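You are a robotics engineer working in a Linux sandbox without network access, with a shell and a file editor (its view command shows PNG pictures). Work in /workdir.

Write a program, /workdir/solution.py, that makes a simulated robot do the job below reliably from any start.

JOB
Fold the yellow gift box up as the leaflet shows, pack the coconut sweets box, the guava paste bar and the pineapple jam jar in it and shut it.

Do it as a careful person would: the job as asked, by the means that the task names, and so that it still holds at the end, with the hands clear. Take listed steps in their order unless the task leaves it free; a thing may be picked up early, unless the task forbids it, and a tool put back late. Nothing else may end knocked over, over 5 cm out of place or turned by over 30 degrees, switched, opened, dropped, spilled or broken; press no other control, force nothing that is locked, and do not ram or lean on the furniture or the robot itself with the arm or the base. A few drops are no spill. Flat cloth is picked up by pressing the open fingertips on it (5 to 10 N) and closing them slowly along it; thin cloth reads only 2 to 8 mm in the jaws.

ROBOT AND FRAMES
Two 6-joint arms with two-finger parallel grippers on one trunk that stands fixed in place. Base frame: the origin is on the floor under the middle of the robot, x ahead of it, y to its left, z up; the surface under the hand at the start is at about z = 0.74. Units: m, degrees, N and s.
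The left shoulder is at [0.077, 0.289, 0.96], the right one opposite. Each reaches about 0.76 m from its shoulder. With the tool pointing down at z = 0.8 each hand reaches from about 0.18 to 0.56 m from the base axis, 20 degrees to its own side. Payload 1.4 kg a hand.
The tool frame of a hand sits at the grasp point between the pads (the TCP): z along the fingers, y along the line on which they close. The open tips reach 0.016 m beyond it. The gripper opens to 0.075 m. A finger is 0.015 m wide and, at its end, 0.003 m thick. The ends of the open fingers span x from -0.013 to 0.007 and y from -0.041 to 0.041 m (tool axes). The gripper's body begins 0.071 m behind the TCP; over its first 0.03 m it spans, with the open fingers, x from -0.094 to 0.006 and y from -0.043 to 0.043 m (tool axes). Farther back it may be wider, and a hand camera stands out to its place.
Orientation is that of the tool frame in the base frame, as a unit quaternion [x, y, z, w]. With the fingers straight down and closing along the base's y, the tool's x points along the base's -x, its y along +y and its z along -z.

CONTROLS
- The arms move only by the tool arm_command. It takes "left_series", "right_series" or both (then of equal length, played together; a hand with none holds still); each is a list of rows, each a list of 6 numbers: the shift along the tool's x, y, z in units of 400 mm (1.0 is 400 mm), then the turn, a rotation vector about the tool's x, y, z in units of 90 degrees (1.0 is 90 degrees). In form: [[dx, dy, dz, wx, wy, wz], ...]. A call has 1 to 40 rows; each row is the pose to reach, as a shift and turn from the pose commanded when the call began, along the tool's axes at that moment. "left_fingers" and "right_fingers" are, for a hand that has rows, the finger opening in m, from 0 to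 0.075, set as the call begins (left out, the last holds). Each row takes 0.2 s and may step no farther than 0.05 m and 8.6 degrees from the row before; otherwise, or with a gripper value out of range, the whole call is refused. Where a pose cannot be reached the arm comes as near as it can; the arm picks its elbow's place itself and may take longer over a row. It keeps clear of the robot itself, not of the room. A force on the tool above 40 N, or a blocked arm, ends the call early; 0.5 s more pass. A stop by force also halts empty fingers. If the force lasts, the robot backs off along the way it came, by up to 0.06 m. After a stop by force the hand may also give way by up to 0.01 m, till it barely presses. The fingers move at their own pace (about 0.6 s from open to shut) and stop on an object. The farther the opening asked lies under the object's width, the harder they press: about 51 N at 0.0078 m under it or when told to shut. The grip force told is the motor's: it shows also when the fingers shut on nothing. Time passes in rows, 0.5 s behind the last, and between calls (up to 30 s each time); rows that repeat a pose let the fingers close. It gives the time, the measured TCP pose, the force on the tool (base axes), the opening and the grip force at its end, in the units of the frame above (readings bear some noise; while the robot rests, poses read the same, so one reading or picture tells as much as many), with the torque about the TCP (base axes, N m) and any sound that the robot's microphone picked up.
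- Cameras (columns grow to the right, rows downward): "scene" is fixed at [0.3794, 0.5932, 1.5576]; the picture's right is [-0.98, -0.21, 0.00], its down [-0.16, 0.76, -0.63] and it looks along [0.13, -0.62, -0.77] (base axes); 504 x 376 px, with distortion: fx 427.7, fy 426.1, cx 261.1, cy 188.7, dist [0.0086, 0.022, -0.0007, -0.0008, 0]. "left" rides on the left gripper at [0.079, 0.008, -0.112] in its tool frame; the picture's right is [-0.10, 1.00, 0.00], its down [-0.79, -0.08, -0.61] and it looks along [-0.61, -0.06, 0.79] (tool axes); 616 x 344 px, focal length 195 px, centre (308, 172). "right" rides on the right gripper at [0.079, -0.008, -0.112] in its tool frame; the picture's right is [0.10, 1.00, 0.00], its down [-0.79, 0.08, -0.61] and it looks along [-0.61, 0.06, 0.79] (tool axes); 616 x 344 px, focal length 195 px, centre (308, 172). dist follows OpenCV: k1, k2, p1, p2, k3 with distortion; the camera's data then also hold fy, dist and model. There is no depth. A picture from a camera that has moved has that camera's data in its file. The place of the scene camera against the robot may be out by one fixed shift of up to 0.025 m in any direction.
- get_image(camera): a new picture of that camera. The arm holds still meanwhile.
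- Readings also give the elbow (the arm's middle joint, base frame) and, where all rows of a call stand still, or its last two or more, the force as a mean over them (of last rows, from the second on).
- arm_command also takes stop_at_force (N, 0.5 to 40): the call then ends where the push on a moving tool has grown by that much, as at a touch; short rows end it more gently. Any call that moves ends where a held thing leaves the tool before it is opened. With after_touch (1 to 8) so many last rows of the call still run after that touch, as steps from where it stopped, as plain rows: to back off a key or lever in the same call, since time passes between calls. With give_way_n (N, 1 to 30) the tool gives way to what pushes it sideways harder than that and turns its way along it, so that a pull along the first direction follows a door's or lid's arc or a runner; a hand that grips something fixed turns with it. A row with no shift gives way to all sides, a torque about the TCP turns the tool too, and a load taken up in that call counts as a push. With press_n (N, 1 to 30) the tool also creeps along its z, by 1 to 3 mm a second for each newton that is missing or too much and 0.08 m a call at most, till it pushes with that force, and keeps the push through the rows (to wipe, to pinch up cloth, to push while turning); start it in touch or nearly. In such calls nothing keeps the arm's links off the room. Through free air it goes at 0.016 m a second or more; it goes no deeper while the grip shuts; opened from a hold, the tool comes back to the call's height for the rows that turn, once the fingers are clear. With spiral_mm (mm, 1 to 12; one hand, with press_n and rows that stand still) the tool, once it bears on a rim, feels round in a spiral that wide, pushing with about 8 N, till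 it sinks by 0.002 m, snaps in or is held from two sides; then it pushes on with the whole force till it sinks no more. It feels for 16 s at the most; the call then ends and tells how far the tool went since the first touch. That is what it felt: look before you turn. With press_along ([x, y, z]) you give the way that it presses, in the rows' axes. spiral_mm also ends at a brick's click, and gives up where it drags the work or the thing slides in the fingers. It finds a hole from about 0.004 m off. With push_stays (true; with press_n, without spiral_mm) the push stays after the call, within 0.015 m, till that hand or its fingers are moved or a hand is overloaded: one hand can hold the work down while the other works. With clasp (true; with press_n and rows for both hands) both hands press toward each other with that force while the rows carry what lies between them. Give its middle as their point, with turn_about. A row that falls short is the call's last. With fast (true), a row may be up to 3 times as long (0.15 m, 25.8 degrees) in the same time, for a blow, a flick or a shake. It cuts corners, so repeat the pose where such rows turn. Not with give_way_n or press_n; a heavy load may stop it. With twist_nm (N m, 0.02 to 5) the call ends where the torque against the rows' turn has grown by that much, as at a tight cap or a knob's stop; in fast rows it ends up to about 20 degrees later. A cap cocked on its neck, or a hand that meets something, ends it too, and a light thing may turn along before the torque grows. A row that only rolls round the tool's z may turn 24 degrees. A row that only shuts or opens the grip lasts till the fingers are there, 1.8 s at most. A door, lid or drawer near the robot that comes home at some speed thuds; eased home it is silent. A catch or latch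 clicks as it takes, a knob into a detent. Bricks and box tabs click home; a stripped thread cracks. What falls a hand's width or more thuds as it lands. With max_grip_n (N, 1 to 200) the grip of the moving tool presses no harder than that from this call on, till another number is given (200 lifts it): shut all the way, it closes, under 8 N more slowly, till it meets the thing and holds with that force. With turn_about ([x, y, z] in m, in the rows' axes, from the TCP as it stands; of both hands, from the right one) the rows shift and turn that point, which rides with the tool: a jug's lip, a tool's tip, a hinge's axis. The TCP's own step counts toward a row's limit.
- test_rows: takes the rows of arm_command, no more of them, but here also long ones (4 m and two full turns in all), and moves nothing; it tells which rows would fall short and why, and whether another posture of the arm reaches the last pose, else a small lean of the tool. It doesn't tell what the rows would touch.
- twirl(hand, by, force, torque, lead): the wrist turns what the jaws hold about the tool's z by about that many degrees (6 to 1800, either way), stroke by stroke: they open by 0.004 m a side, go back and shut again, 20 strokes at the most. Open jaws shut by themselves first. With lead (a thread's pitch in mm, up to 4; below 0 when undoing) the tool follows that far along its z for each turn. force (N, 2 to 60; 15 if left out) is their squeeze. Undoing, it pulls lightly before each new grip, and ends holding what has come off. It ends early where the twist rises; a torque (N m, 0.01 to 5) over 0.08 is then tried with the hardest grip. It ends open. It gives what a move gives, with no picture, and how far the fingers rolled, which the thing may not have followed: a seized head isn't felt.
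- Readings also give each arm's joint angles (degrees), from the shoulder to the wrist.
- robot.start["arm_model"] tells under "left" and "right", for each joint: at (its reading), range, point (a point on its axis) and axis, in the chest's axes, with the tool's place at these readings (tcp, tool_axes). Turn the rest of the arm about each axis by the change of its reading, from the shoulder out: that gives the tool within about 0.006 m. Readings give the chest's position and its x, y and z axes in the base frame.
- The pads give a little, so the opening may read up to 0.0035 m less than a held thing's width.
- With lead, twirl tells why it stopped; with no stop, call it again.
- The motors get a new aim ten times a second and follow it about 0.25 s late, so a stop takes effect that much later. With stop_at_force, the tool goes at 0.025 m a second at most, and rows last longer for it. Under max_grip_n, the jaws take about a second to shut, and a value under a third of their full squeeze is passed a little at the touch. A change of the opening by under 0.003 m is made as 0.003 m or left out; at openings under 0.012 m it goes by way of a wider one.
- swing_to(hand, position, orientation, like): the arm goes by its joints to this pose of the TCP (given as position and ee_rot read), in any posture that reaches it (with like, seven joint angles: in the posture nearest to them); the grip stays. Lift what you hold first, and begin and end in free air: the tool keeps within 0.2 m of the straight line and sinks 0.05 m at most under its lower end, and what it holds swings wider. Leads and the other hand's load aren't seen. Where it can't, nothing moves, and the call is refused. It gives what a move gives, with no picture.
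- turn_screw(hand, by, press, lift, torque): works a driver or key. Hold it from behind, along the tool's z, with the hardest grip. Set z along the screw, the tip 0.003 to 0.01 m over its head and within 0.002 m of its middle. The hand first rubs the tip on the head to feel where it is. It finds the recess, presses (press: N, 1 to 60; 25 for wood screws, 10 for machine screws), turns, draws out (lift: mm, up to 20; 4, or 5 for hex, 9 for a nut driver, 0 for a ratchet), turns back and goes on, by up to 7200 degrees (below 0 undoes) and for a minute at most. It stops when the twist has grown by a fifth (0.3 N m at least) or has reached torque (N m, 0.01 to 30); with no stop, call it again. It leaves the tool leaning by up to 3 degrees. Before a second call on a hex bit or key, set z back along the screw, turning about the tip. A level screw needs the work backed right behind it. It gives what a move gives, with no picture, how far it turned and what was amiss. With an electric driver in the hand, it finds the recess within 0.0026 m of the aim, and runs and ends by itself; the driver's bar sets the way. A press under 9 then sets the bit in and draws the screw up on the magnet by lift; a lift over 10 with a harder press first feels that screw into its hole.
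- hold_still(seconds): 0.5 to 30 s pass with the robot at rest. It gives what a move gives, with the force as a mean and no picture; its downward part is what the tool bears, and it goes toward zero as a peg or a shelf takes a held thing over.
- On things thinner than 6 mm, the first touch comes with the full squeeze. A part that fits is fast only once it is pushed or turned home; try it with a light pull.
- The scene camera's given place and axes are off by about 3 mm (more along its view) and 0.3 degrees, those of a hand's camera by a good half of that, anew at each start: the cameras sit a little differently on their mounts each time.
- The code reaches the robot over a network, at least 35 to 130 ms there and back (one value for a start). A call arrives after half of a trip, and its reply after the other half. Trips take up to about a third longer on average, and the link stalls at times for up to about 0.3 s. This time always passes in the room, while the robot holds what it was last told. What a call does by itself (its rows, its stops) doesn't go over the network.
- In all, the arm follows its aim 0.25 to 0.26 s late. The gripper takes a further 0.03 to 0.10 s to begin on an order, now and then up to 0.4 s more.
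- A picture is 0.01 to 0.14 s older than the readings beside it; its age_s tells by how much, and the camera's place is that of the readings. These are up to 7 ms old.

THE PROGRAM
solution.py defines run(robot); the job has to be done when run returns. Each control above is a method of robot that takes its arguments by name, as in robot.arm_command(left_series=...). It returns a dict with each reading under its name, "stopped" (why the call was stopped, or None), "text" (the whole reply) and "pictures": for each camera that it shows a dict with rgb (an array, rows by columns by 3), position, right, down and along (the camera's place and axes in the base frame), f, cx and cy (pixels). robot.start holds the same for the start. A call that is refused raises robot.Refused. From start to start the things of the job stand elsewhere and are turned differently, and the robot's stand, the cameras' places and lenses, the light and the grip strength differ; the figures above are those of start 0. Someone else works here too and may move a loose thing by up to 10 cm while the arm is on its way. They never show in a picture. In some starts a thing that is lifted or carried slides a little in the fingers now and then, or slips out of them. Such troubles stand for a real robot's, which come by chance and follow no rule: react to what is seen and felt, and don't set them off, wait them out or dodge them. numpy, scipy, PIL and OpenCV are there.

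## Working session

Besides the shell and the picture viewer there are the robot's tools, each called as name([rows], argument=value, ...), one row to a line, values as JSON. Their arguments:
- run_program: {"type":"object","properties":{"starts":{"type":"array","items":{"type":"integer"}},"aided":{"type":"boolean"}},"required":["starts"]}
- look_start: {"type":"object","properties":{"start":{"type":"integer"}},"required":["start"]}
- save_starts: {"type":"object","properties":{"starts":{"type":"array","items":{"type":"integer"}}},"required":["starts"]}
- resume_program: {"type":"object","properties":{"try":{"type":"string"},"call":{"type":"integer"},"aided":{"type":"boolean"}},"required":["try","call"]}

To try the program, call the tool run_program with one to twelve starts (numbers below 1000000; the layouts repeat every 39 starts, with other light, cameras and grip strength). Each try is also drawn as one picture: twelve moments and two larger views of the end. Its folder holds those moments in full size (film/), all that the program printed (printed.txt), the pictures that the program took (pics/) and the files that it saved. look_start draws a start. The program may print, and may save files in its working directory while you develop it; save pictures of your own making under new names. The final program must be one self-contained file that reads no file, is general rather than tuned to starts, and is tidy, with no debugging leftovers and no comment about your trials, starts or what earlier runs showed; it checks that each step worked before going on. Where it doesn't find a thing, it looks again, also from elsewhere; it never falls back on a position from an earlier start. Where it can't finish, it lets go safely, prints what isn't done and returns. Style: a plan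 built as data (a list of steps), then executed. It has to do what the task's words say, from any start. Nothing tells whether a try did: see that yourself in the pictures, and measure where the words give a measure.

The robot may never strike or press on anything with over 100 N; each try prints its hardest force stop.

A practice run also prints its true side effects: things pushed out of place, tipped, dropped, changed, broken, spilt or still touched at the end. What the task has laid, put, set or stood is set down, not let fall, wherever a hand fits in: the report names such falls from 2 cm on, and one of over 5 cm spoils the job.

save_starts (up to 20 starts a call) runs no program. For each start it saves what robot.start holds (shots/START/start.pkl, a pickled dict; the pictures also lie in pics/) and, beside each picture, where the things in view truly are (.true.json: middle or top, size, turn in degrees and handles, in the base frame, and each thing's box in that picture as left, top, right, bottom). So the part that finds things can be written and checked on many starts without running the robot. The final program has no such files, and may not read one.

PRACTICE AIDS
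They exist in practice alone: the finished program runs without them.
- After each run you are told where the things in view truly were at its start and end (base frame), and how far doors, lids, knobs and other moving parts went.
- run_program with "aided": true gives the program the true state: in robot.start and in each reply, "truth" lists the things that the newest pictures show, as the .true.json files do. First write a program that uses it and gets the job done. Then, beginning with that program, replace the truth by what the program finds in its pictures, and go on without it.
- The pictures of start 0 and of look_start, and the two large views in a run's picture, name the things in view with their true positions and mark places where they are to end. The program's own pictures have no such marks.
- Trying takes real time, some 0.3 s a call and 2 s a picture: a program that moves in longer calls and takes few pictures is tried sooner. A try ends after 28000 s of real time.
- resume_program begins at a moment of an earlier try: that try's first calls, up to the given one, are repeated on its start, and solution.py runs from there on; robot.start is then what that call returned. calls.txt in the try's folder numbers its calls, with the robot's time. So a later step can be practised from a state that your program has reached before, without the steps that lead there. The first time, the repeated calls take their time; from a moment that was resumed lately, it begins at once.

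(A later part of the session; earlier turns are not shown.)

View /workdir/v/c.png

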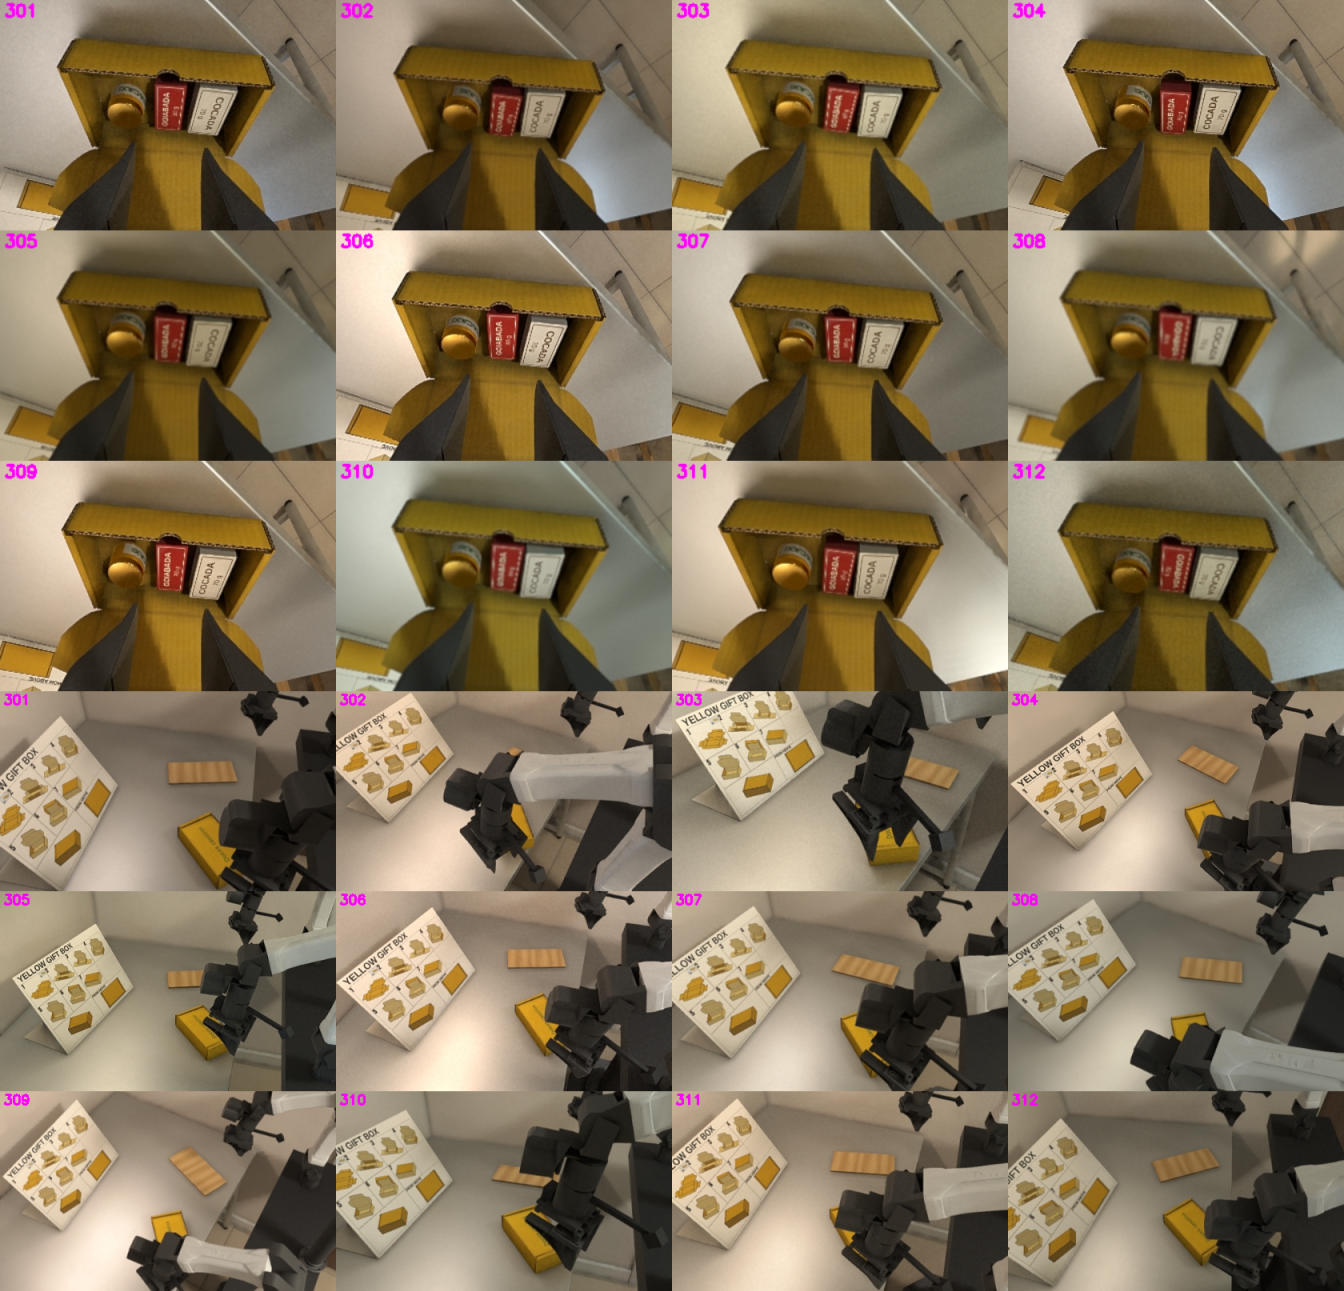

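```bash
cd /workdir && cat > y14.py <<'P'
import cv2,numpy as np,glob,sys
ims=[]
for d in sorted(glob.glob('runs/%s_*'%sys.argv[1])):
    im=cv2.imread(sorted(glob.glob(d+'/pics/*left.png'))[-1])[70:220,170:330]; im=cv2.resize(im,None,fx=1.5,fy=1.5,interpolation=cv2.INTER_CUBIC); cv2.putText(im,d[-3:],(4,16),0,.55,(255,0,255),2); ims.append(im)
cv2.imwrite('v/d.png',np.vstack([np.hstack(ims[i:i+6]) for i in range(0,12,6)]))
P
python3 y14.py 118; cmp solution.py final_15a.py && echo same
```

```text
same
```

View /workdir/v/d.png

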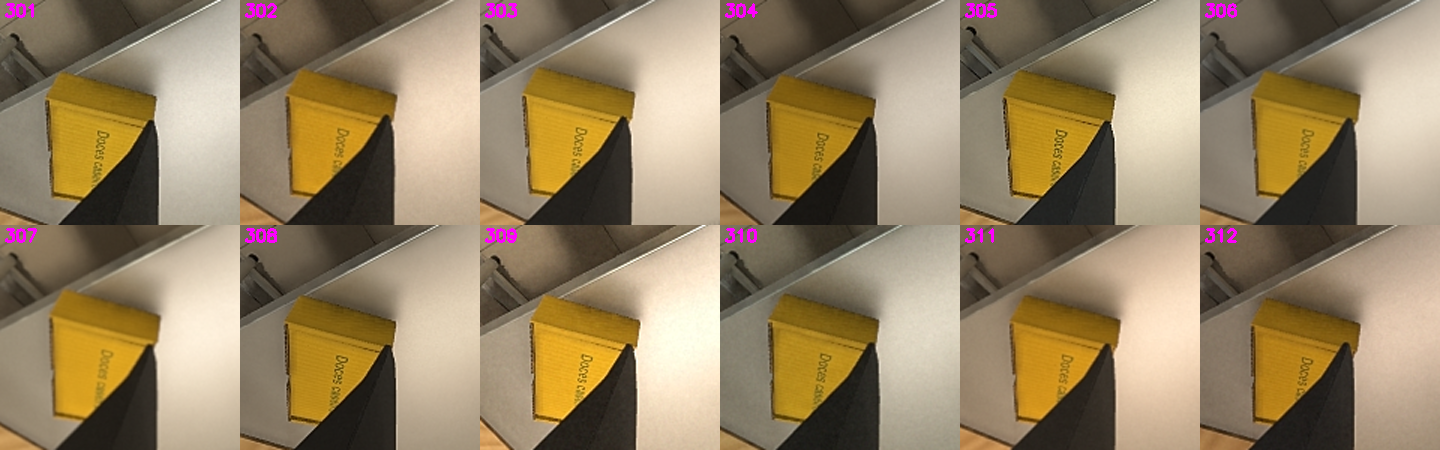

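run_program(starts=[313,314,315,316,317,318,319,320,321,322,323,324])

```text
start 313: the program ran to its end; ended at 979 s after 638 calls; force stops 0; side effects: none; picture: runs/119_start313/film.png
truly, at the start (base frame, m): yellow gift box middle [0.451, 0.134, 0.741], turned -63.0 degrees; coconut sweets box middle [0.6, -0.193, 0.765], turned -69.0 degrees; yellow gift box inside top [0.454, 0.136, 0.743], turned -63.0 degrees; guava paste bar middle [0.519, -0.22, 0.762], turned -69.0 degrees; pineapple jam jar middle [0.441, -0.245, 0.769], turned -72.0 degrees; yellow gift box front wall middle [0.378, 0.098, 0.741], turned to 0.0 degrees (shut 90.0, open 0.0); yellow gift box left front ear middle [0.325, 0.205, 0.741], turned to -0.0 degrees (shut 90.0, open 0.0); sweets board middle [0.519, -0.22, 0.745], turned -72.0 degrees; yellow gift box right front ear middle [0.433, -0.009, 0.741], turned to -0.0 degrees (shut 90.0, open 0.0); yellow gift box left outer wall middle [0.395, 0.245, 0.741], turned to -0.0 degrees (shut 90.0, open 0.0); yellow gift box left wall top middle [0.382, 0.271, 0.741], turned to 0.0 degrees (shut 90.0, open 0.0); yellow gift box right outer wall middle [0.507, 0.024, 0.741], turned to -0.0 degrees (shut 90.0, open 0.0); yellow gift box left inner wall middle [0.369, 0.296, 0.741], turned to 0.0 degrees (shut 90.0, open 0.0); yellow gift box right wall top middle [0.52, -0.002, 0.741], turned to 0.0 degrees (shut 90.0, open 0.0); yellow gift box right inner wall middle [0.532, -0.027, 0.741], turned to 0.0 degrees (shut 90.0, open 0.0); yellow gift box back wall middle [0.524, 0.171, 0.741], turned to -0.0 degrees (shut 90.0, open 0.0)
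truly, at the end (base frame, m): yellow gift box left wall top middle [0.346, 0.193, 0.793], turned to 81.9 degrees (shut 90.0, open 0.0); yellow gift box left outer wall middle [0.344, 0.196, 0.767], turned to 89.5 degrees (shut 90.0, open 0.0); yellow gift box left inner wall middle [0.349, 0.191, 0.768], turned to 97.2 degrees (shut 90.0, open 0.0); yellow gift box left lid wing middle [0.352, 0.187, 0.772], turned to 90.7 degrees (shut 90.0, open 0.0); sweets board middle [0.519, -0.22, 0.745], turned -72.0 degrees; yellow gift box lid middle [0.414, 0.127, 0.79], turned to 90.7 degrees (shut 90.0, open 0.0); yellow gift box back wall middle [0.453, 0.166, 0.767], turned to 91.4 degrees (shut 90.0, open 0.0); yellow gift box tuck flap middle [0.376, 0.088, 0.766], turned to 89.1 degrees (shut 90.0, open 0.0); yellow gift box front wall middle [0.374, 0.086, 0.767], turned to 89.1 degrees (shut 90.0, open 0.0); yellow gift box right wall top middle [0.481, 0.059, 0.793], turned to 80.0 degrees (shut 90.0, open 0.0); yellow gift box right outer wall middle [0.484, 0.057, 0.767], turned to 89.5 degrees (shut 90.0, open 0.0); yellow gift box right inner wall middle [0.479, 0.062, 0.769], turned to 99.1 degrees (shut 90.0, open 0.0)
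truly, parts that move: yellow gift box front wall turns from 90 (shut) to 0 (open) degrees: 0 at the start, 0 to 96.5 on the way, 89.1 at the end; yellow gift box left front ear turns from 90 (shut) to 0 (open) degrees: -0 at the start, -0 to 156.6 on the way, 89.5 at the end; yellow gift box right front ear turns from 90 (shut) to 0 (open) degrees: -0 at the start, -0 to 152.3 on the way, 89.5 at the end; yellow gift box left outer wall turns from 90 (shut) to 0 (open) degrees: -0 at the start, -0 to 90.5 on the way, 89.5 at the end; yellow gift box left wall top turns from 90 (shut) to 0 (open) degrees: 0 at the start, 0 to 98.1 on the way, 81.9 at the end; yellow gift box right outer wall turns from 90 (shut) to 0 (open) degrees: -0 at the start, -0.6 to 90.5 on the way, 89.5 at the end; yellow gift box left inner wall turns from 90 (shut) to 0 (open) degrees: 0 at the start, 0 to 109.9 on the way, 97.2 at the end; yellow gift box right wall top turns from 90 (shut) to 0 (open) degrees: 0 at the start, 0 to 98.7 on the way, 80 at the end
The box is folded, packed and shut.

start 314: the program ran to its end; ended at 1001 s after 641 calls; force stops 0; side effects: none; picture: runs/119_start314/film.png
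truly, at the start (base frame, m): yellow gift box middle [0.481, 0.136, 0.741], turned -51.0 degrees; coconut sweets box middle [0.559, -0.159, 0.765], turned -63.0 degrees; yellow gift box inside top [0.484, 0.138, 0.743], turned -51.0 degrees; guava paste bar middle [0.481, -0.194, 0.762], turned -63.0 degrees; pineapple jam jar middle [0.407, -0.228, 0.769], turned -66.0 degrees; yellow gift box left front ear middle [0.343, 0.177, 0.741], turned to -0.0 degrees (shut 90.0, open 0.0); yellow gift box front wall middle [0.418, 0.084, 0.741], turned to 0.0 degrees (shut 90.0, open 0.0); yellow gift box left outer wall middle [0.402, 0.232, 0.741], turned to -0.0 degrees (shut 90.0, open 0.0); yellow gift box left wall top middle [0.384, 0.254, 0.741], turned to 0.0 degrees (shut 90.0, open 0.0); yellow gift box left inner wall middle [0.366, 0.276, 0.741], turned to 0.0 degrees (shut 90.0, open 0.0); sweets board middle [0.481, -0.194, 0.745], turned -66.0 degrees; yellow gift box right front ear middle [0.495, -0.008, 0.741], turned to -0.0 degrees (shut 90.0, open 0.0); yellow gift box left back ear middle [0.467, 0.279, 0.741], turned to 0.0 degrees (shut 90.0, open 0.0); yellow gift box back wall middle [0.544, 0.188, 0.741], turned to -0.0 degrees (shut 90.0, open 0.0); yellow gift box right outer wall middle [0.56, 0.04, 0.741], turned to -0.0 degrees (shut 90.0, open 0.0); yellow gift box right wall top middle [0.578, 0.018, 0.741], turned to 0.0 degrees (shut 90.0, open 0.0)
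truly, at the end (base frame, m): yellow gift box left wall top middle [0.342, 0.195, 0.793], turned to 80.6 degrees (shut 90.0, open 0.0); yellow gift box left outer wall middle [0.339, 0.197, 0.767], turned to 89.5 degrees (shut 90.0, open 0.0); yellow gift box left inner wall middle [0.344, 0.192, 0.769], turned to 98.5 degrees (shut 90.0, open 0.0); yellow gift box left lid wing middle [0.347, 0.189, 0.772], turned to 88.8 degrees (shut 90.0, open 0.0); sweets board middle [0.481, -0.194, 0.745], turned -66.0 degrees; yellow gift box lid middle [0.409, 0.128, 0.79], turned to 90.9 degrees (shut 90.0, open 0.0); yellow gift box back wall middle [0.449, 0.167, 0.767], turned to 91.4 degrees (shut 90.0, open 0.0); yellow gift box front wall middle [0.369, 0.087, 0.767], turned to 89.1 degrees (shut 90.0, open 0.0); yellow gift box right wall top middle [0.476, 0.06, 0.793], turned to 80.4 degrees (shut 90.0, open 0.0); yellow gift box right outer wall middle [0.479, 0.058, 0.767], turned to 89.5 degrees (shut 90.0, open 0.0); yellow gift box right inner wall middle [0.474, 0.063, 0.769], turned to 98.7 degrees (shut 90.0, open 0.0)
truly, parts that move: yellow gift box left front ear turns from 90 (shut) to 0 (open) degrees: -0 at the start, -0 to 160.1 on the way, 89.5 at the end; yellow gift box front wall turns from 90 (shut) to 0 (open) degrees: 0 at the start, 0 to 94.9 on the way, 89.1 at the end; yellow gift box left outer wall turns from 90 (shut) to 0 (open) degrees: -0 at the start, -0.1 to 90.5 on the way, 89.5 at the end; yellow gift box left wall top turns from 90 (shut) to 0 (open) degrees: 0 at the start, 0 to 97.8 on the way, 80.6 at the end; yellow gift box left inner wall turns from 90 (shut) to 0 (open) degrees: 0 at the start, 0 to 112.2 on the way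, 98.5 at the end; yellow gift box right front ear turns from 90 (shut) to 0 (open) degrees: -0 at the start, -0 to 154.9 on the way, 89.5 at the end; yellow gift box left back ear turns from 90 (shut) to 0 (open) degrees: 0 at the start, -26.5 to 149.5 on the way, 89.5 at the end; yellow gift box back wall turns from 90 (shut) to 0 (open) degrees: -0 at the start, -0.2 to 147.1 on the way, 91.4 at the end
The box is folded, packed and shut.

start 315: the program ran to its end; ended at 951 s after 607 calls; force stops 0; side effects: none; picture: runs/119_start315/film.png
truly, at the start (base frame, m): yellow gift box middle [0.44, 0.102, 0.741], turned -97.0 degrees; coconut sweets box middle [0.6, -0.194, 0.765], turned -86.0 degrees; yellow gift box inside top [0.444, 0.101, 0.743], turned -97.0 degrees; guava paste bar middle [0.515, -0.196, 0.762], turned -86.0 degrees; pineapple jam jar middle [0.433, -0.198, 0.769], turned -89.0 degrees; yellow gift box front wall middle [0.359, 0.112, 0.741], turned to 0.0 degrees (shut 90.0, open 0.0); yellow gift box right inner wall middle [0.419, -0.078, 0.741], turned to 0.0 degrees (shut 90.0, open 0.0); yellow gift box left front ear middle [0.374, 0.23, 0.741], turned to -0.0 degrees (shut 90.0, open 0.0); yellow gift box right front ear middle [0.346, -0.007, 0.741], turned to -0.0 degrees (shut 90.0, open 0.0); sweets board middle [0.515, -0.196, 0.745], turned -89.0 degrees; yellow gift box right wall top middle [0.422, -0.05, 0.741], turned to 0.0 degrees (shut 90.0, open 0.0); yellow gift box right outer wall middle [0.426, -0.021, 0.741], turned to -0.0 degrees (shut 90.0, open 0.0); yellow gift box left outer wall middle [0.455, 0.225, 0.741], turned to -0.0 degrees (shut 90.0, open 0.0); yellow gift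 box left wall top middle [0.459, 0.254, 0.741], turned to 0.0 degrees (shut 90.0, open 0.0); yellow gift box back wall middle [0.522, 0.092, 0.741], turned to -0.0 degrees (shut 90.0, open 0.0); yellow gift box left inner wall middle [0.462, 0.282, 0.741], turned to 0.0 degrees (shut 90.0, open 0.0)
truly, at the end (base frame, m): yellow gift box left wall top middle [0.354, 0.192, 0.793], turned to 80.6 degrees (shut 90.0, open 0.0); yellow gift box left outer wall middle [0.352, 0.194, 0.767], turned to 89.5 degrees (shut 90.0, open 0.0); yellow gift box left inner wall middle [0.357, 0.189, 0.769], turned to 98.5 degrees (shut 90.0, open 0.0); sweets board middle [0.515, -0.196, 0.745], turned -89.0 degrees; yellow gift box lid middle [0.421, 0.123, 0.79], turned to 90.9 degrees (shut 90.0, open 0.0); yellow gift box front wall middle [0.379, 0.083, 0.767], turned to 89.1 degrees (shut 90.0, open 0.0); yellow gift box right wall top middle [0.486, 0.054, 0.793], turned to 80.7 degrees (shut 90.0, open 0.0); yellow gift box right outer wall middle [0.489, 0.052, 0.767], turned to 89.5 degrees (shut 90.0, open 0.0); yellow gift box right inner wall middle [0.484, 0.057, 0.769], turned to 98.4 degrees (shut 90.0, open 0.0)
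truly, parts that move: yellow gift box front wall turns from 90 (shut) to 0 (open) degrees: 0 at the start, 0 to 95.6 on the way, 89.1 at the end; yellow gift box right inner wall turns from 90 (shut) to 0 (open) degrees: 0 at the start, 0 to 100.3 on the way, 98.4 at the end; yellow gift box left front ear turns from 90 (shut) to 0 (open) degrees: -0 at the start, -0 to 158.4 on the way, 89.5 at the end; yellow gift box right front ear turns from 90 (shut) to 0 (open) degrees: -0 at the start, -0 to 153.4 on the way, 89.5 at the end; yellow gift box right wall top turns from 90 (shut) to 0 (open) degrees: 0 at the start, 0 to 99.2 on the way, 80.7 at the end; yellow gift box right outer wall turns from 90 (shut) to 0 (open) degrees: -0 at the start, -0.4 to 90.5 on the way, 89.5 at the end; yellow gift box left outer wall turns from 90 (shut) to 0 (open) degrees: -0 at the start, -0 to 90.5 on the way, 89.5 at the end; yellow gift box left wall top turns from 90 (shut) to 0 (open) degrees: 0 at the start, 0 to 98.3 on the way, 80.6 at the end
The box is folded, packed and shut.

start 316: the program ran to its end; ended at 941 s after 630 calls; force stops 0; side effects: none; picture: runs/119_start316/film.png
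truly, at the start (base frame, m): yellow gift box middle [0.494, 0.11, 0.741], turned -69.0 degrees; coconut sweets box middle [0.615, -0.249, 0.765], turned -102.0 degrees; yellow gift box inside top [0.498, 0.112, 0.743], turned -69.0 degrees; guava paste bar middle [0.533, -0.227, 0.762], turned -102.0 degrees; pineapple jam jar middle [0.453, -0.206, 0.769], turned -105.0 degrees; yellow gift box front wall middle [0.417, 0.081, 0.741], turned to 0.0 degrees (shut 90.0, open 0.0); yellow gift box right front ear middle [0.461, -0.03, 0.741], turned to -0.0 degrees (shut 90.0, open 0.0); yellow gift box left front ear middle [0.376, 0.194, 0.741], turned to -0.0 degrees (shut 90.0, open 0.0); sweets board middle [0.533, -0.227, 0.745], turned -105.0 degrees; yellow gift box right inner wall middle [0.558, -0.059, 0.741], turned to 0.0 degrees (shut 90.0, open 0.0); yellow gift box right wall top middle [0.548, -0.033, 0.741], turned to 0.0 degrees (shut 90.0, open 0.0); yellow gift box right outer wall middle [0.538, -0.006, 0.741], turned to -0.0 degrees (shut 90.0, open 0.0); yellow gift box left outer wall middle [0.45, 0.226, 0.741], turned to -0.0 degrees (shut 90.0, open 0.0); yellow gift box left wall top middle [0.44, 0.253, 0.741], turned to 0.0 degrees (shut 90.0, open 0.0); yellow gift box left inner wall middle [0.43, 0.28, 0.741], turned to 0.0 degrees (shut 90.0, open 0.0); yellow gift box back wall middle [0.571, 0.139, 0.741], turned to -0.0 degrees (shut 90.0, open 0.0)
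truly, at the end (base frame, m): yellow gift box left wall top middle [0.349, 0.189, 0.793], turned to 81.5 degrees (shut 90.0, open 0.0); yellow gift box left outer wall middle [0.347, 0.191, 0.767], turned to 89.5 degrees (shut 90.0, open 0.0); yellow gift box left inner wall middle [0.352, 0.186, 0.768], turned to 97.6 degrees (shut 90.0, open 0.0); yellow gift box left lid wing middle [0.354, 0.183, 0.772], turned to 88.8 degrees (shut 90.0, open 0.0); sweets board middle [0.533, -0.227, 0.745], turned -105.0 degrees; yellow gift box lid middle [0.415, 0.12, 0.79], turned to 90.9 degrees (shut 90.0, open 0.0); yellow gift box back wall middle [0.455, 0.158, 0.767], turned to 91.4 degrees (shut 90.0, open 0.0); yellow gift box tuck flap middle [0.376, 0.082, 0.766], turned to 88.6 degrees (shut 90.0, open 0.0); yellow gift box front wall middle [0.374, 0.081, 0.767], turned to 89.1 degrees (shut 90.0, open 0.0); yellow gift box right wall top middle [0.481, 0.051, 0.793], turned to 80.5 degrees (shut 90.0, open 0.0); yellow gift box right outer wall middle [0.483, 0.048, 0.767], turned to 89.5 degrees (shut 90.0, open 0.0); yellow gift box right lid wing middle [0.475, 0.056, 0.772], turned to 88.8 degrees (shut 90.0, open 0.0); yellow gift box right inner wall middle [0.478, 0.053, 0.769], turned to 98.6 degrees (shut 90.0, open 0.0)
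truly, parts that move: yellow gift box front wall turns from 90 (shut) to 0 (open) degrees: 0 at the start, 0 to 95.5 on the way, 89.1 at the end; yellow gift box right front ear turns from 90 (shut) to 0 (open) degrees: -0 at the start, -0 to 151.1 on the way, 89.5 at the end; yellow gift box left front ear turns from 90 (shut) to 0 (open) degrees: -0 at the start, -0 to 157.2 on the way, 89.5 at the end; yellow gift box right inner wall turns from 90 (shut) to 0 (open) degrees: 0 at the start, 0 to 109.9 on the way, 98.6 at the end; yellow gift box right wall top turns from 90 (shut) to 0 (open) degrees: 0 at the start, 0 to 98.7 on the way, 80.5 at the end; yellow gift box right outer wall turns from 90 (shut) to 0 (open) degrees: -0 at the start, -0.5 to 90.5 on the way, 89.5 at the end; yellow gift box left outer wall turns from 90 (shut) to 0 (open) degrees: -0 at the start, -0 to 90.5 on the way, 89.5 at the end; yellow gift box left wall top turns from 90 (shut) to 0 (open) degrees: 0 at the start, 0 to 98.2 on the way, 81.5 at the end
pack the guava paste bar: the guava paste bar is no longer in its place
The box is folded, packed and shut.

start 317: the program ran to its end; ended at 949 s after 617 calls; force stops 0; side effects: none; picture: runs/119_start317/film.png
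truly, at the start (base frame, m): yellow gift box middle [0.481, 0.155, 0.741], turned -67.0 degrees; coconut sweets box middle [0.566, -0.196, 0.765], turned -74.0 degrees; yellow gift box inside top [0.485, 0.156, 0.743], turned -67.0 degrees; guava paste bar middle [0.483, -0.215, 0.762], turned -74.0 degrees; pineapple jam jar middle [0.403, -0.234, 0.769], turned -77.0 degrees; yellow gift box front wall middle [0.406, 0.123, 0.741], turned to 0.0 degrees (shut 90.0, open 0.0); yellow gift box left front ear middle [0.36, 0.234, 0.741], turned to -0.0 degrees (shut 90.0, open 0.0); yellow gift box right front ear middle [0.453, 0.013, 0.741], turned to -0.0 degrees (shut 90.0, open 0.0); sweets board middle [0.483, -0.215, 0.745], turned -77.0 degrees; yellow gift box left outer wall middle [0.433, 0.269, 0.741], turned to -0.0 degrees (shut 90.0, open 0.0); yellow gift box left wall top middle [0.422, 0.296, 0.741], turned to 0.0 degrees (shut 90.0, open 0.0); yellow gift box right outer wall middle [0.529, 0.04, 0.741], turned to -0.0 degrees (shut 90.0, open 0.0); yellow gift box left inner wall middle [0.411, 0.322, 0.741], turned to 0.0 degrees (shut 90.0, open 0.0); yellow gift box right wall top middle [0.54, 0.014, 0.741], turned to 0.0 degrees (shut 90.0, open 0.0); yellow gift box back wall middle [0.557, 0.186, 0.741], turned to -0.0 degrees (shut 90.0, open 0.0); yellow gift box left back ear middle [0.509, 0.296, 0.741], turned to 0.0 degrees (shut 90.0, open 0.0)
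truly, at the end (base frame, m): yellow gift box left wall top middle [0.361, 0.189, 0.793], turned to 82.8 degrees (shut 90.0, open 0.0); yellow gift box left outer wall middle [0.358, 0.192, 0.767], turned to 89.5 degrees (shut 90.0, open 0.0); yellow gift box left inner wall middle [0.363, 0.187, 0.768], turned to 96.3 degrees (shut 90.0, open 0.0); sweets board middle [0.483, -0.215, 0.745], turned -77.0 degrees; yellow gift box lid middle [0.426, 0.121, 0.79], turned to 90.9 degrees (shut 90.0, open 0.0); yellow gift box back wall middle [0.467, 0.159, 0.767], turned to 91.4 degrees (shut 90.0, open 0.0); yellow gift box front wall middle [0.385, 0.081, 0.767], turned to 89.0 degrees (shut 90.0, open 0.0); yellow gift box right wall top middle [0.492, 0.052, 0.793], turned to 81.3 degrees (shut 90.0, open 0.0); yellow gift box right outer wall middle [0.494, 0.049, 0.767], turned to 89.5 degrees (shut 90.0, open 0.0); yellow gift box right inner wall middle [0.489, 0.054, 0.769], turned to 97.8 degrees (shut 90.0, open 0.0)
truly, parts that move: yellow gift box front wall turns from 90 (shut) to 0 (open) degrees: 0 at the start, 0 to 96.3 on the way, 89 at the end; yellow gift box left front ear turns from 90 (shut) to 0 (open) degrees: -0 at the start, -0 to 160.8 on the way, 89.5 at the end; yellow gift box right front ear turns from 90 (shut) to 0 (open) degrees: -0 at the start, -0 to 157 on the way, 89.5 at the end; yellow gift box left outer wall turns from 90 (shut) to 0 (open) degrees: -0 at the start, -0 to 90.5 on the way, 89.5 at the end; yellow gift box left wall top turns from 90 (shut) to 0 (open) degrees: 0 at the start, 0 to 98.6 on the way, 82.8 at the end; yellow gift box right outer wall turns from 90 (shut) to 0 (open) degrees: -0 at the start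, -0.7 to 90.5 on the way, 89.5 at the end; yellow gift box left inner wall turns from 90 (shut) to 0 (open) degrees: 0 at the start, 0 to 108.9 on the way, 96.3 at the end; yellow gift box right wall top turns from 90 (shut) to 0 (open) degrees: 0 at the start, 0 to 98.9 on the way, 81.3 at the end
The box is folded, packed and shut.

start 318: the program ran to its end; ended at 949 s after 624 calls; force stops 0; side effects: none; picture: runs/119_start318/film.png
truly, at the start (base frame, m): yellow gift box middle [0.48, 0.069, 0.741], turned -105.0 degrees; coconut sweets box middle [0.566, -0.212, 0.765], turned -77.0 degrees; yellow gift box inside top [0.484, 0.068, 0.743], turned -105.0 degrees; guava paste bar middle [0.483, -0.228, 0.762], turned -77.0 degrees; pineapple jam jar middle [0.402, -0.243, 0.769], turned -80.0 degrees; yellow gift box right front ear middle [0.371, -0.025, 0.741], turned to -0.0 degrees (shut 90.0, open 0.0); yellow gift box front wall middle [0.402, 0.09, 0.741], turned to 0.0 degrees (shut 90.0, open 0.0); yellow gift box right inner wall middle [0.432, -0.106, 0.741], turned to 0.0 degrees (shut 90.0, open 0.0); sweets board middle [0.483, -0.228, 0.745], turned -80.0 degrees; yellow gift box right wall top middle [0.44, -0.079, 0.741], turned to 0.0 degrees (shut 90.0, open 0.0); yellow gift box right outer wall middle [0.447, -0.051, 0.741], turned to -0.0 degrees (shut 90.0, open 0.0); yellow gift box left front ear middle [0.434, 0.205, 0.741], turned to -0.0 degrees (shut 90.0, open 0.0); yellow gift box right back ear middle [0.526, -0.068, 0.741], turned to 0.0 degrees (shut 90.0, open 0.0); yellow gift box left outer wall middle [0.513, 0.188, 0.741], turned to -0.0 degrees (shut 90.0, open 0.0); yellow gift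 box back wall middle [0.56, 0.047, 0.741], turned to -0.0 degrees (shut 90.0, open 0.0); yellow gift box left wall top middle [0.521, 0.216, 0.741], turned to 0.0 degrees (shut 90.0, open 0.0)
truly, at the end (base frame, m): yellow gift box left wall top middle [0.349, 0.19, 0.793], turned to 84.2 degrees (shut 90.0, open 0.0); yellow gift box left outer wall middle [0.347, 0.192, 0.767], turned to 89.5 degrees (shut 90.0, open 0.0); yellow gift box left inner wall middle [0.352, 0.187, 0.768], turned to 95.0 degrees (shut 90.0, open 0.0); sweets board middle [0.483, -0.228, 0.745], turned -80.0 degrees; yellow gift box lid middle [0.416, 0.122, 0.79], turned to 91.0 degrees (shut 90.0, open 0.0); yellow gift box back wall middle [0.456, 0.161, 0.767], turned to 91.4 degrees (shut 90.0, open 0.0); yellow gift box front wall middle [0.376, 0.082, 0.767], turned to 89.1 degrees (shut 90.0, open 0.0); yellow gift box right wall top middle [0.483, 0.054, 0.793], turned to 80.1 degrees (shut 90.0, open 0.0); yellow gift box right outer wall middle [0.485, 0.052, 0.767], turned to 89.5 degrees (shut 90.0, open 0.0); yellow gift box right inner wall middle [0.48, 0.057, 0.769], turned to 99.0 degrees (shut 90.0, open 0.0)
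truly, parts that move: yellow gift box right front ear turns from 90 (shut) to 0 (open) degrees: -0 at the start, -0 to 156.1 on the way, 89.5 at the end; yellow gift box front wall turns from 90 (shut) to 0 (open) degrees: 0 at the start, 0 to 96.6 on the way, 89.1 at the end; yellow gift box right inner wall turns from 90 (shut) to 0 (open) degrees: 0 at the start, 0 to 107.7 on the way, 99 at the end; yellow gift box right wall top turns from 90 (shut) to 0 (open) degrees: 0 at the start, 0 to 99.1 on the way, 80.1 at the end; yellow gift box right outer wall turns from 90 (shut) to 0 (open) degrees: -0 at the start, -0.6 to 90.5 on the way, 89.5 at the end; yellow gift box left front ear turns from 90 (shut) to 0 (open) degrees: -0 at the start, -0 to 158 on the way, 89.5 at the end; yellow gift box right back ear turns from 90 (shut) to 0 (open) degrees: 0 at the start, -27.8 to 151 on the way, 89.5 at the end; yellow gift box left outer wall turns from 90 (shut) to 0 (open) degrees: -0 at the start, -0 to 90.5 on the way, 89.5 at the end
The box is folded, packed and shut.

start 319: the program ran to its end; ended at 1002 s after 634 calls; force stops 0; side effects: none; picture: runs/119_start319/film.png
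truly, at the start (base frame, m): yellow gift box middle [0.481, 0.098, 0.741], turned -84.0 degrees; coconut sweets box middle [0.59, -0.188, 0.765], turned -86.0 degrees; yellow gift box inside top [0.485, 0.099, 0.743], turned -84.0 degrees; guava paste bar middle [0.505, -0.188, 0.762], turned -86.0 degrees; pineapple jam jar middle [0.423, -0.189, 0.769], turned -89.0 degrees; yellow gift box front wall middle [0.399, 0.09, 0.741], turned to 0.0 degrees (shut 90.0, open 0.0); yellow gift box left front ear middle [0.389, 0.209, 0.741], turned to -0.0 degrees (shut 90.0, open 0.0); yellow gift box right front ear middle [0.412, -0.029, 0.741], turned to -0.0 degrees (shut 90.0, open 0.0); yellow gift box left outer wall middle [0.469, 0.222, 0.741], turned to -0.0 degrees (shut 90.0, open 0.0); yellow gift box right outer wall middle [0.493, -0.025, 0.741], turned to -0.0 degrees (shut 90.0, open 0.0); yellow gift box left wall top middle [0.466, 0.25, 0.741], turned to 0.0 degrees (shut 90.0, open 0.0); yellow gift box right wall top middle [0.496, -0.054, 0.741], turned to 0.0 degrees (shut 90.0, open 0.0); yellow gift box left inner wall middle [0.463, 0.278, 0.741], turned to 0.0 degrees (shut 90.0, open 0.0); yellow gift box back wall middle [0.563, 0.106, 0.741], turned to -0.0 degrees (shut 90.0, open 0.0); yellow gift box right inner wall middle [0.498, -0.082, 0.741], turned to 0.0 degrees (shut 90.0, open 0.0); yellow gift box left back ear middle [0.55, 0.225, 0.741], turned to 0.0 degrees (shut 90.0, open 0.0)
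truly, at the end (base frame, m): yellow gift box left wall top middle [0.347, 0.198, 0.793], turned to 81.3 degrees (shut 90.0, open 0.0); yellow gift box left outer wall middle [0.344, 0.2, 0.767], turned to 89.5 degrees (shut 90.0, open 0.0); yellow gift box left lid wing middle [0.352, 0.192, 0.772], turned to 88.8 degrees (shut 90.0, open 0.0); yellow gift box left inner wall middle [0.349, 0.195, 0.768], turned to 97.8 degrees (shut 90.0, open 0.0); sweets board middle [0.505, -0.188, 0.745], turned -89.0 degrees; yellow gift box lid middle [0.415, 0.131, 0.79], turned to 90.6 degrees (shut 90.0, open 0.0); yellow gift box back wall middle [0.454, 0.171, 0.767], turned to 91.4 degrees (shut 90.0, open 0.0); yellow gift box tuck flap middle [0.378, 0.093, 0.766], turned to 90.9 degrees (shut 90.0, open 0.0); yellow gift box front wall middle [0.375, 0.091, 0.767], turned to 89.1 degrees (shut 90.0, open 0.0); yellow gift box right wall top middle [0.483, 0.064, 0.793], turned to 81.2 degrees (shut 90.0, open 0.0); yellow gift box right outer wall middle [0.485, 0.062, 0.767], turned to 89.5 degrees (shut 90.0, open 0.0); yellow gift box right lid wing middle [0.477, 0.069, 0.772], turned to 88.8 degrees (shut 90.0, open 0.0); yellow gift box right inner wall middle [0.48, 0.067, 0.769], turned to 97.9 degrees (shut 90.0, open 0.0)
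truly, parts that move: yellow gift box front wall turns from 90 (shut) to 0 (open) degrees: 0 at the start, 0 to 94.4 on the way, 89.1 at the end; yellow gift box left front ear turns from 90 (shut) to 0 (open) degrees: -0 at the start, -0 to 160.7 on the way, 89.5 at the end; yellow gift box right front ear turns from 90 (shut) to 0 (open) degrees: -0 at the start, -0 to 158.7 on the way, 89.5 at the end; yellow gift box left outer wall turns from 90 (shut) to 0 (open) degrees: -0 at the start, -0 to 90.5 on the way, 89.5 at the end; yellow gift box right outer wall turns from 90 (shut) to 0 (open) degrees: -0 at the start, -0.7 to 90.5 on the way, 89.5 at the end; yellow gift box left wall top turns from 90 (shut) to 0 (open) degrees: 0 at the start, 0 to 99 on the way, 81.3 at the end; yellow gift box right wall top turns from 90 (shut) to 0 (open) degrees: 0 at the start, 0 to 99.2 on the way, 81.2 at the end; yellow gift box left inner wall turns from 90 (shut) to 0 (open) degrees: 0 at the start, 0 to 110.1 on the way, 97.8 at the end
The box is folded, packed and shut.

start 320: the program ran to its end; ended at 928 s after 617 calls; force stops 0; side effects: none; picture: runs/119_start320/film.png
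truly, at the start (base frame, m): yellow gift box middle [0.459, 0.046, 0.741], turned -62.0 degrees; coconut sweets box middle [0.563, -0.251, 0.765], turned -102.0 degrees; yellow gift box inside top [0.463, 0.048, 0.743], turned -62.0 degrees; guava paste bar middle [0.481, -0.229, 0.762], turned -102.0 degrees; pineapple jam jar middle [0.402, -0.207, 0.769], turned -105.0 degrees; yellow gift box left front ear middle [0.332, 0.114, 0.741], turned to -0.0 degrees (shut 90.0, open 0.0); yellow gift box left outer wall middle [0.401, 0.156, 0.741], turned to -0.0 degrees (shut 90.0, open 0.0); yellow gift box left wall top middle [0.388, 0.181, 0.741], turned to 0.0 degrees (shut 90.0, open 0.0); yellow gift box front wall middle [0.387, 0.008, 0.741], turned to 0.0 degrees (shut 90.0, open 0.0); yellow gift box left inner wall middle [0.375, 0.206, 0.741], turned to 0.0 degrees (shut 90.0, open 0.0); sweets board middle [0.481, -0.229, 0.745], turned -105.0 degrees; yellow gift box right front ear middle [0.443, -0.097, 0.741], turned to -0.0 degrees (shut 90.0, open 0.0); yellow gift box left back ear middle [0.475, 0.19, 0.741], turned to 0.0 degrees (shut 90.0, open 0.0); yellow gift box back wall middle [0.532, 0.084, 0.741], turned to -0.0 degrees (shut 90.0, open 0.0); yellow gift box right inner wall middle [0.544, -0.114, 0.741], turned to 0.0 degrees (shut 90.0, open 0.0); yellow gift box right wall top middle [0.53, -0.089, 0.741], turned to 0.0 degrees (shut 90.0, open 0.0)
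truly, at the end (base frame, m): yellow gift box left wall top middle [0.336, 0.195, 0.793], turned to 81.4 degrees (shut 90.0, open 0.0); yellow gift box left outer wall middle [0.334, 0.198, 0.767], turned to 89.5 degrees (shut 90.0, open 0.0); yellow gift box left inner wall middle [0.339, 0.193, 0.768], turned to 97.7 degrees (shut 90.0, open 0.0); yellow gift box left lid wing middle [0.342, 0.189, 0.772], turned to 91.2 degrees (shut 90.0, open 0.0); sweets board middle [0.481, -0.229, 0.745], turned -105.0 degrees; yellow gift box lid middle [0.404, 0.129, 0.79], turned to 90.7 degrees (shut 90.0, open 0.0); yellow gift box back wall middle [0.443, 0.168, 0.767], turned to 91.4 degrees (shut 90.0, open 0.0); yellow gift box tuck flap middle [0.366, 0.09, 0.766], turned to 88.9 degrees (shut 90.0, open 0.0); yellow gift box front wall middle [0.364, 0.088, 0.767], turned to 89.1 degrees (shut 90.0, open 0.0); yellow gift box right wall top middle [0.472, 0.062, 0.793], turned to 80.2 degrees (shut 90.0, open 0.0); yellow gift box right outer wall middle [0.474, 0.059, 0.767], turned to 89.5 degrees (shut 90.0, open 0.0); yellow gift box right lid wing middle [0.466, 0.067, 0.772], turned to 88.8 degrees (shut 90.0, open 0.0); yellow gift box right inner wall middle [0.469, 0.064, 0.769], turned to 98.9 degrees (shut 90.0, open 0.0)
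truly, parts that move: yellow gift box left front ear turns from 90 (shut) to 0 (open) degrees: -0 at the start, -0 to 159.4 on the way, 89.5 at the end; yellow gift box left outer wall turns from 90 (shut) to 0 (open) degrees: -0 at the start, -0 to 90.6 on the way, 89.5 at the end; yellow gift box left wall top turns from 90 (shut) to 0 (open) degrees: 0 at the start, 0 to 98.2 on the way, 81.4 at the end; yellow gift box front wall turns from 90 (shut) to 0 (open) degrees: 0 at the start, 0 to 95.1 on the way, 89.1 at the end; yellow gift box left inner wall turns from 90 (shut) to 0 (open) degrees: 0 at the start, 0 to 106.6 on the way, 97.7 at the end; yellow gift box right front ear turns from 90 (shut) to 0 (open) degrees: -0 at the start, -0 to 153.2 on the way, 89.5 at the end; yellow gift box left back ear turns from 90 (shut) to 0 (open) degrees: 0 at the start, -30.1 to 148.1 on the way, 89.5 at the end; yellow gift box back wall turns from 90 (shut) to 0 (open) degrees: -0 at the start, -0.3 to 148.6 on the way, 91.4 at the end
The box is folded, packed and shut.

start 321: the program ran to its end; ended at 985 s after 643 calls; force stops 0; side effects: none; picture: runs/119_start321/film.png
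truly, at the start (base frame, m): yellow gift box middle [0.483, 0.131, 0.741], turned -88.0 degrees; coconut sweets box middle [0.582, -0.184, 0.765], turned -68.0 degrees; yellow gift box inside top [0.487, 0.131, 0.743], turned -88.0 degrees; guava paste bar middle [0.502, -0.211, 0.762], turned -68.0 degrees; pineapple jam jar middle [0.424, -0.237, 0.769], turned -71.0 degrees; sweets board middle [0.502, -0.211, 0.745], turned -71.0 degrees; yellow gift box right inner wall middle [0.488, -0.05, 0.741], turned to 0.0 degrees (shut 90.0, open 0.0); yellow gift box right front ear middle [0.406, 0.009, 0.741], turned to -0.0 degrees (shut 90.0, open 0.0); yellow gift box front wall middle [0.401, 0.128, 0.741], turned to 0.0 degrees (shut 90.0, open 0.0); yellow gift box right wall top middle [0.487, -0.022, 0.741], turned to 0.0 degrees (shut 90.0, open 0.0); yellow gift box right outer wall middle [0.486, 0.007, 0.741], turned to -0.0 degrees (shut 90.0, open 0.0); yellow gift box left front ear middle [0.398, 0.248, 0.741], turned to -0.0 degrees (shut 90.0, open 0.0); yellow gift box right back ear middle [0.567, 0.014, 0.741], turned to 0.0 degrees (shut 90.0, open 0.0); yellow gift box left outer wall middle [0.479, 0.255, 0.741], turned to -0.0 degrees (shut 90.0, open 0.0); yellow gift box left wall top middle [0.478, 0.284, 0.741], turned to 0.0 degrees (shut 90.0, open 0.0); yellow gift box back wall middle [0.565, 0.133, 0.741], turned to -0.0 degrees (shut 90.0, open 0.0)
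truly, at the end (base frame, m): yellow gift box left wall top middle [0.342, 0.194, 0.793], turned to 82.4 degrees (shut 90.0, open 0.0); yellow gift box left outer wall middle [0.34, 0.196, 0.767], turned to 89.5 degrees (shut 90.0, open 0.0); yellow gift box left inner wall middle [0.345, 0.191, 0.768], turned to 96.7 degrees (shut 90.0, open 0.0); sweets board middle [0.502, -0.211, 0.745], turned -71.0 degrees; yellow gift box lid middle [0.409, 0.126, 0.79], turned to 90.8 degrees (shut 90.0, open 0.0); yellow gift box back wall middle [0.449, 0.165, 0.767], turned to 91.4 degrees (shut 90.0, open 0.0); yellow gift box tuck flap middle [0.371, 0.088, 0.766], turned to 88.7 degrees (shut 90.0, open 0.0); yellow gift box front wall middle [0.369, 0.086, 0.767], turned to 89.1 degrees (shut 90.0, open 0.0); yellow gift box right wall top middle [0.476, 0.058, 0.793], turned to 81.5 degrees (shut 90.0, open 0.0); yellow gift box right outer wall middle [0.478, 0.056, 0.767], turned to 89.5 degrees (shut 90.0, open 0.0); yellow gift box right lid wing middle [0.469, 0.065, 0.772], turned to 93.8 degrees (shut 90.0, open 0.0); yellow gift box right inner wall middle [0.473, 0.061, 0.768], turned to 97.6 degrees (shut 90.0, open 0.0)
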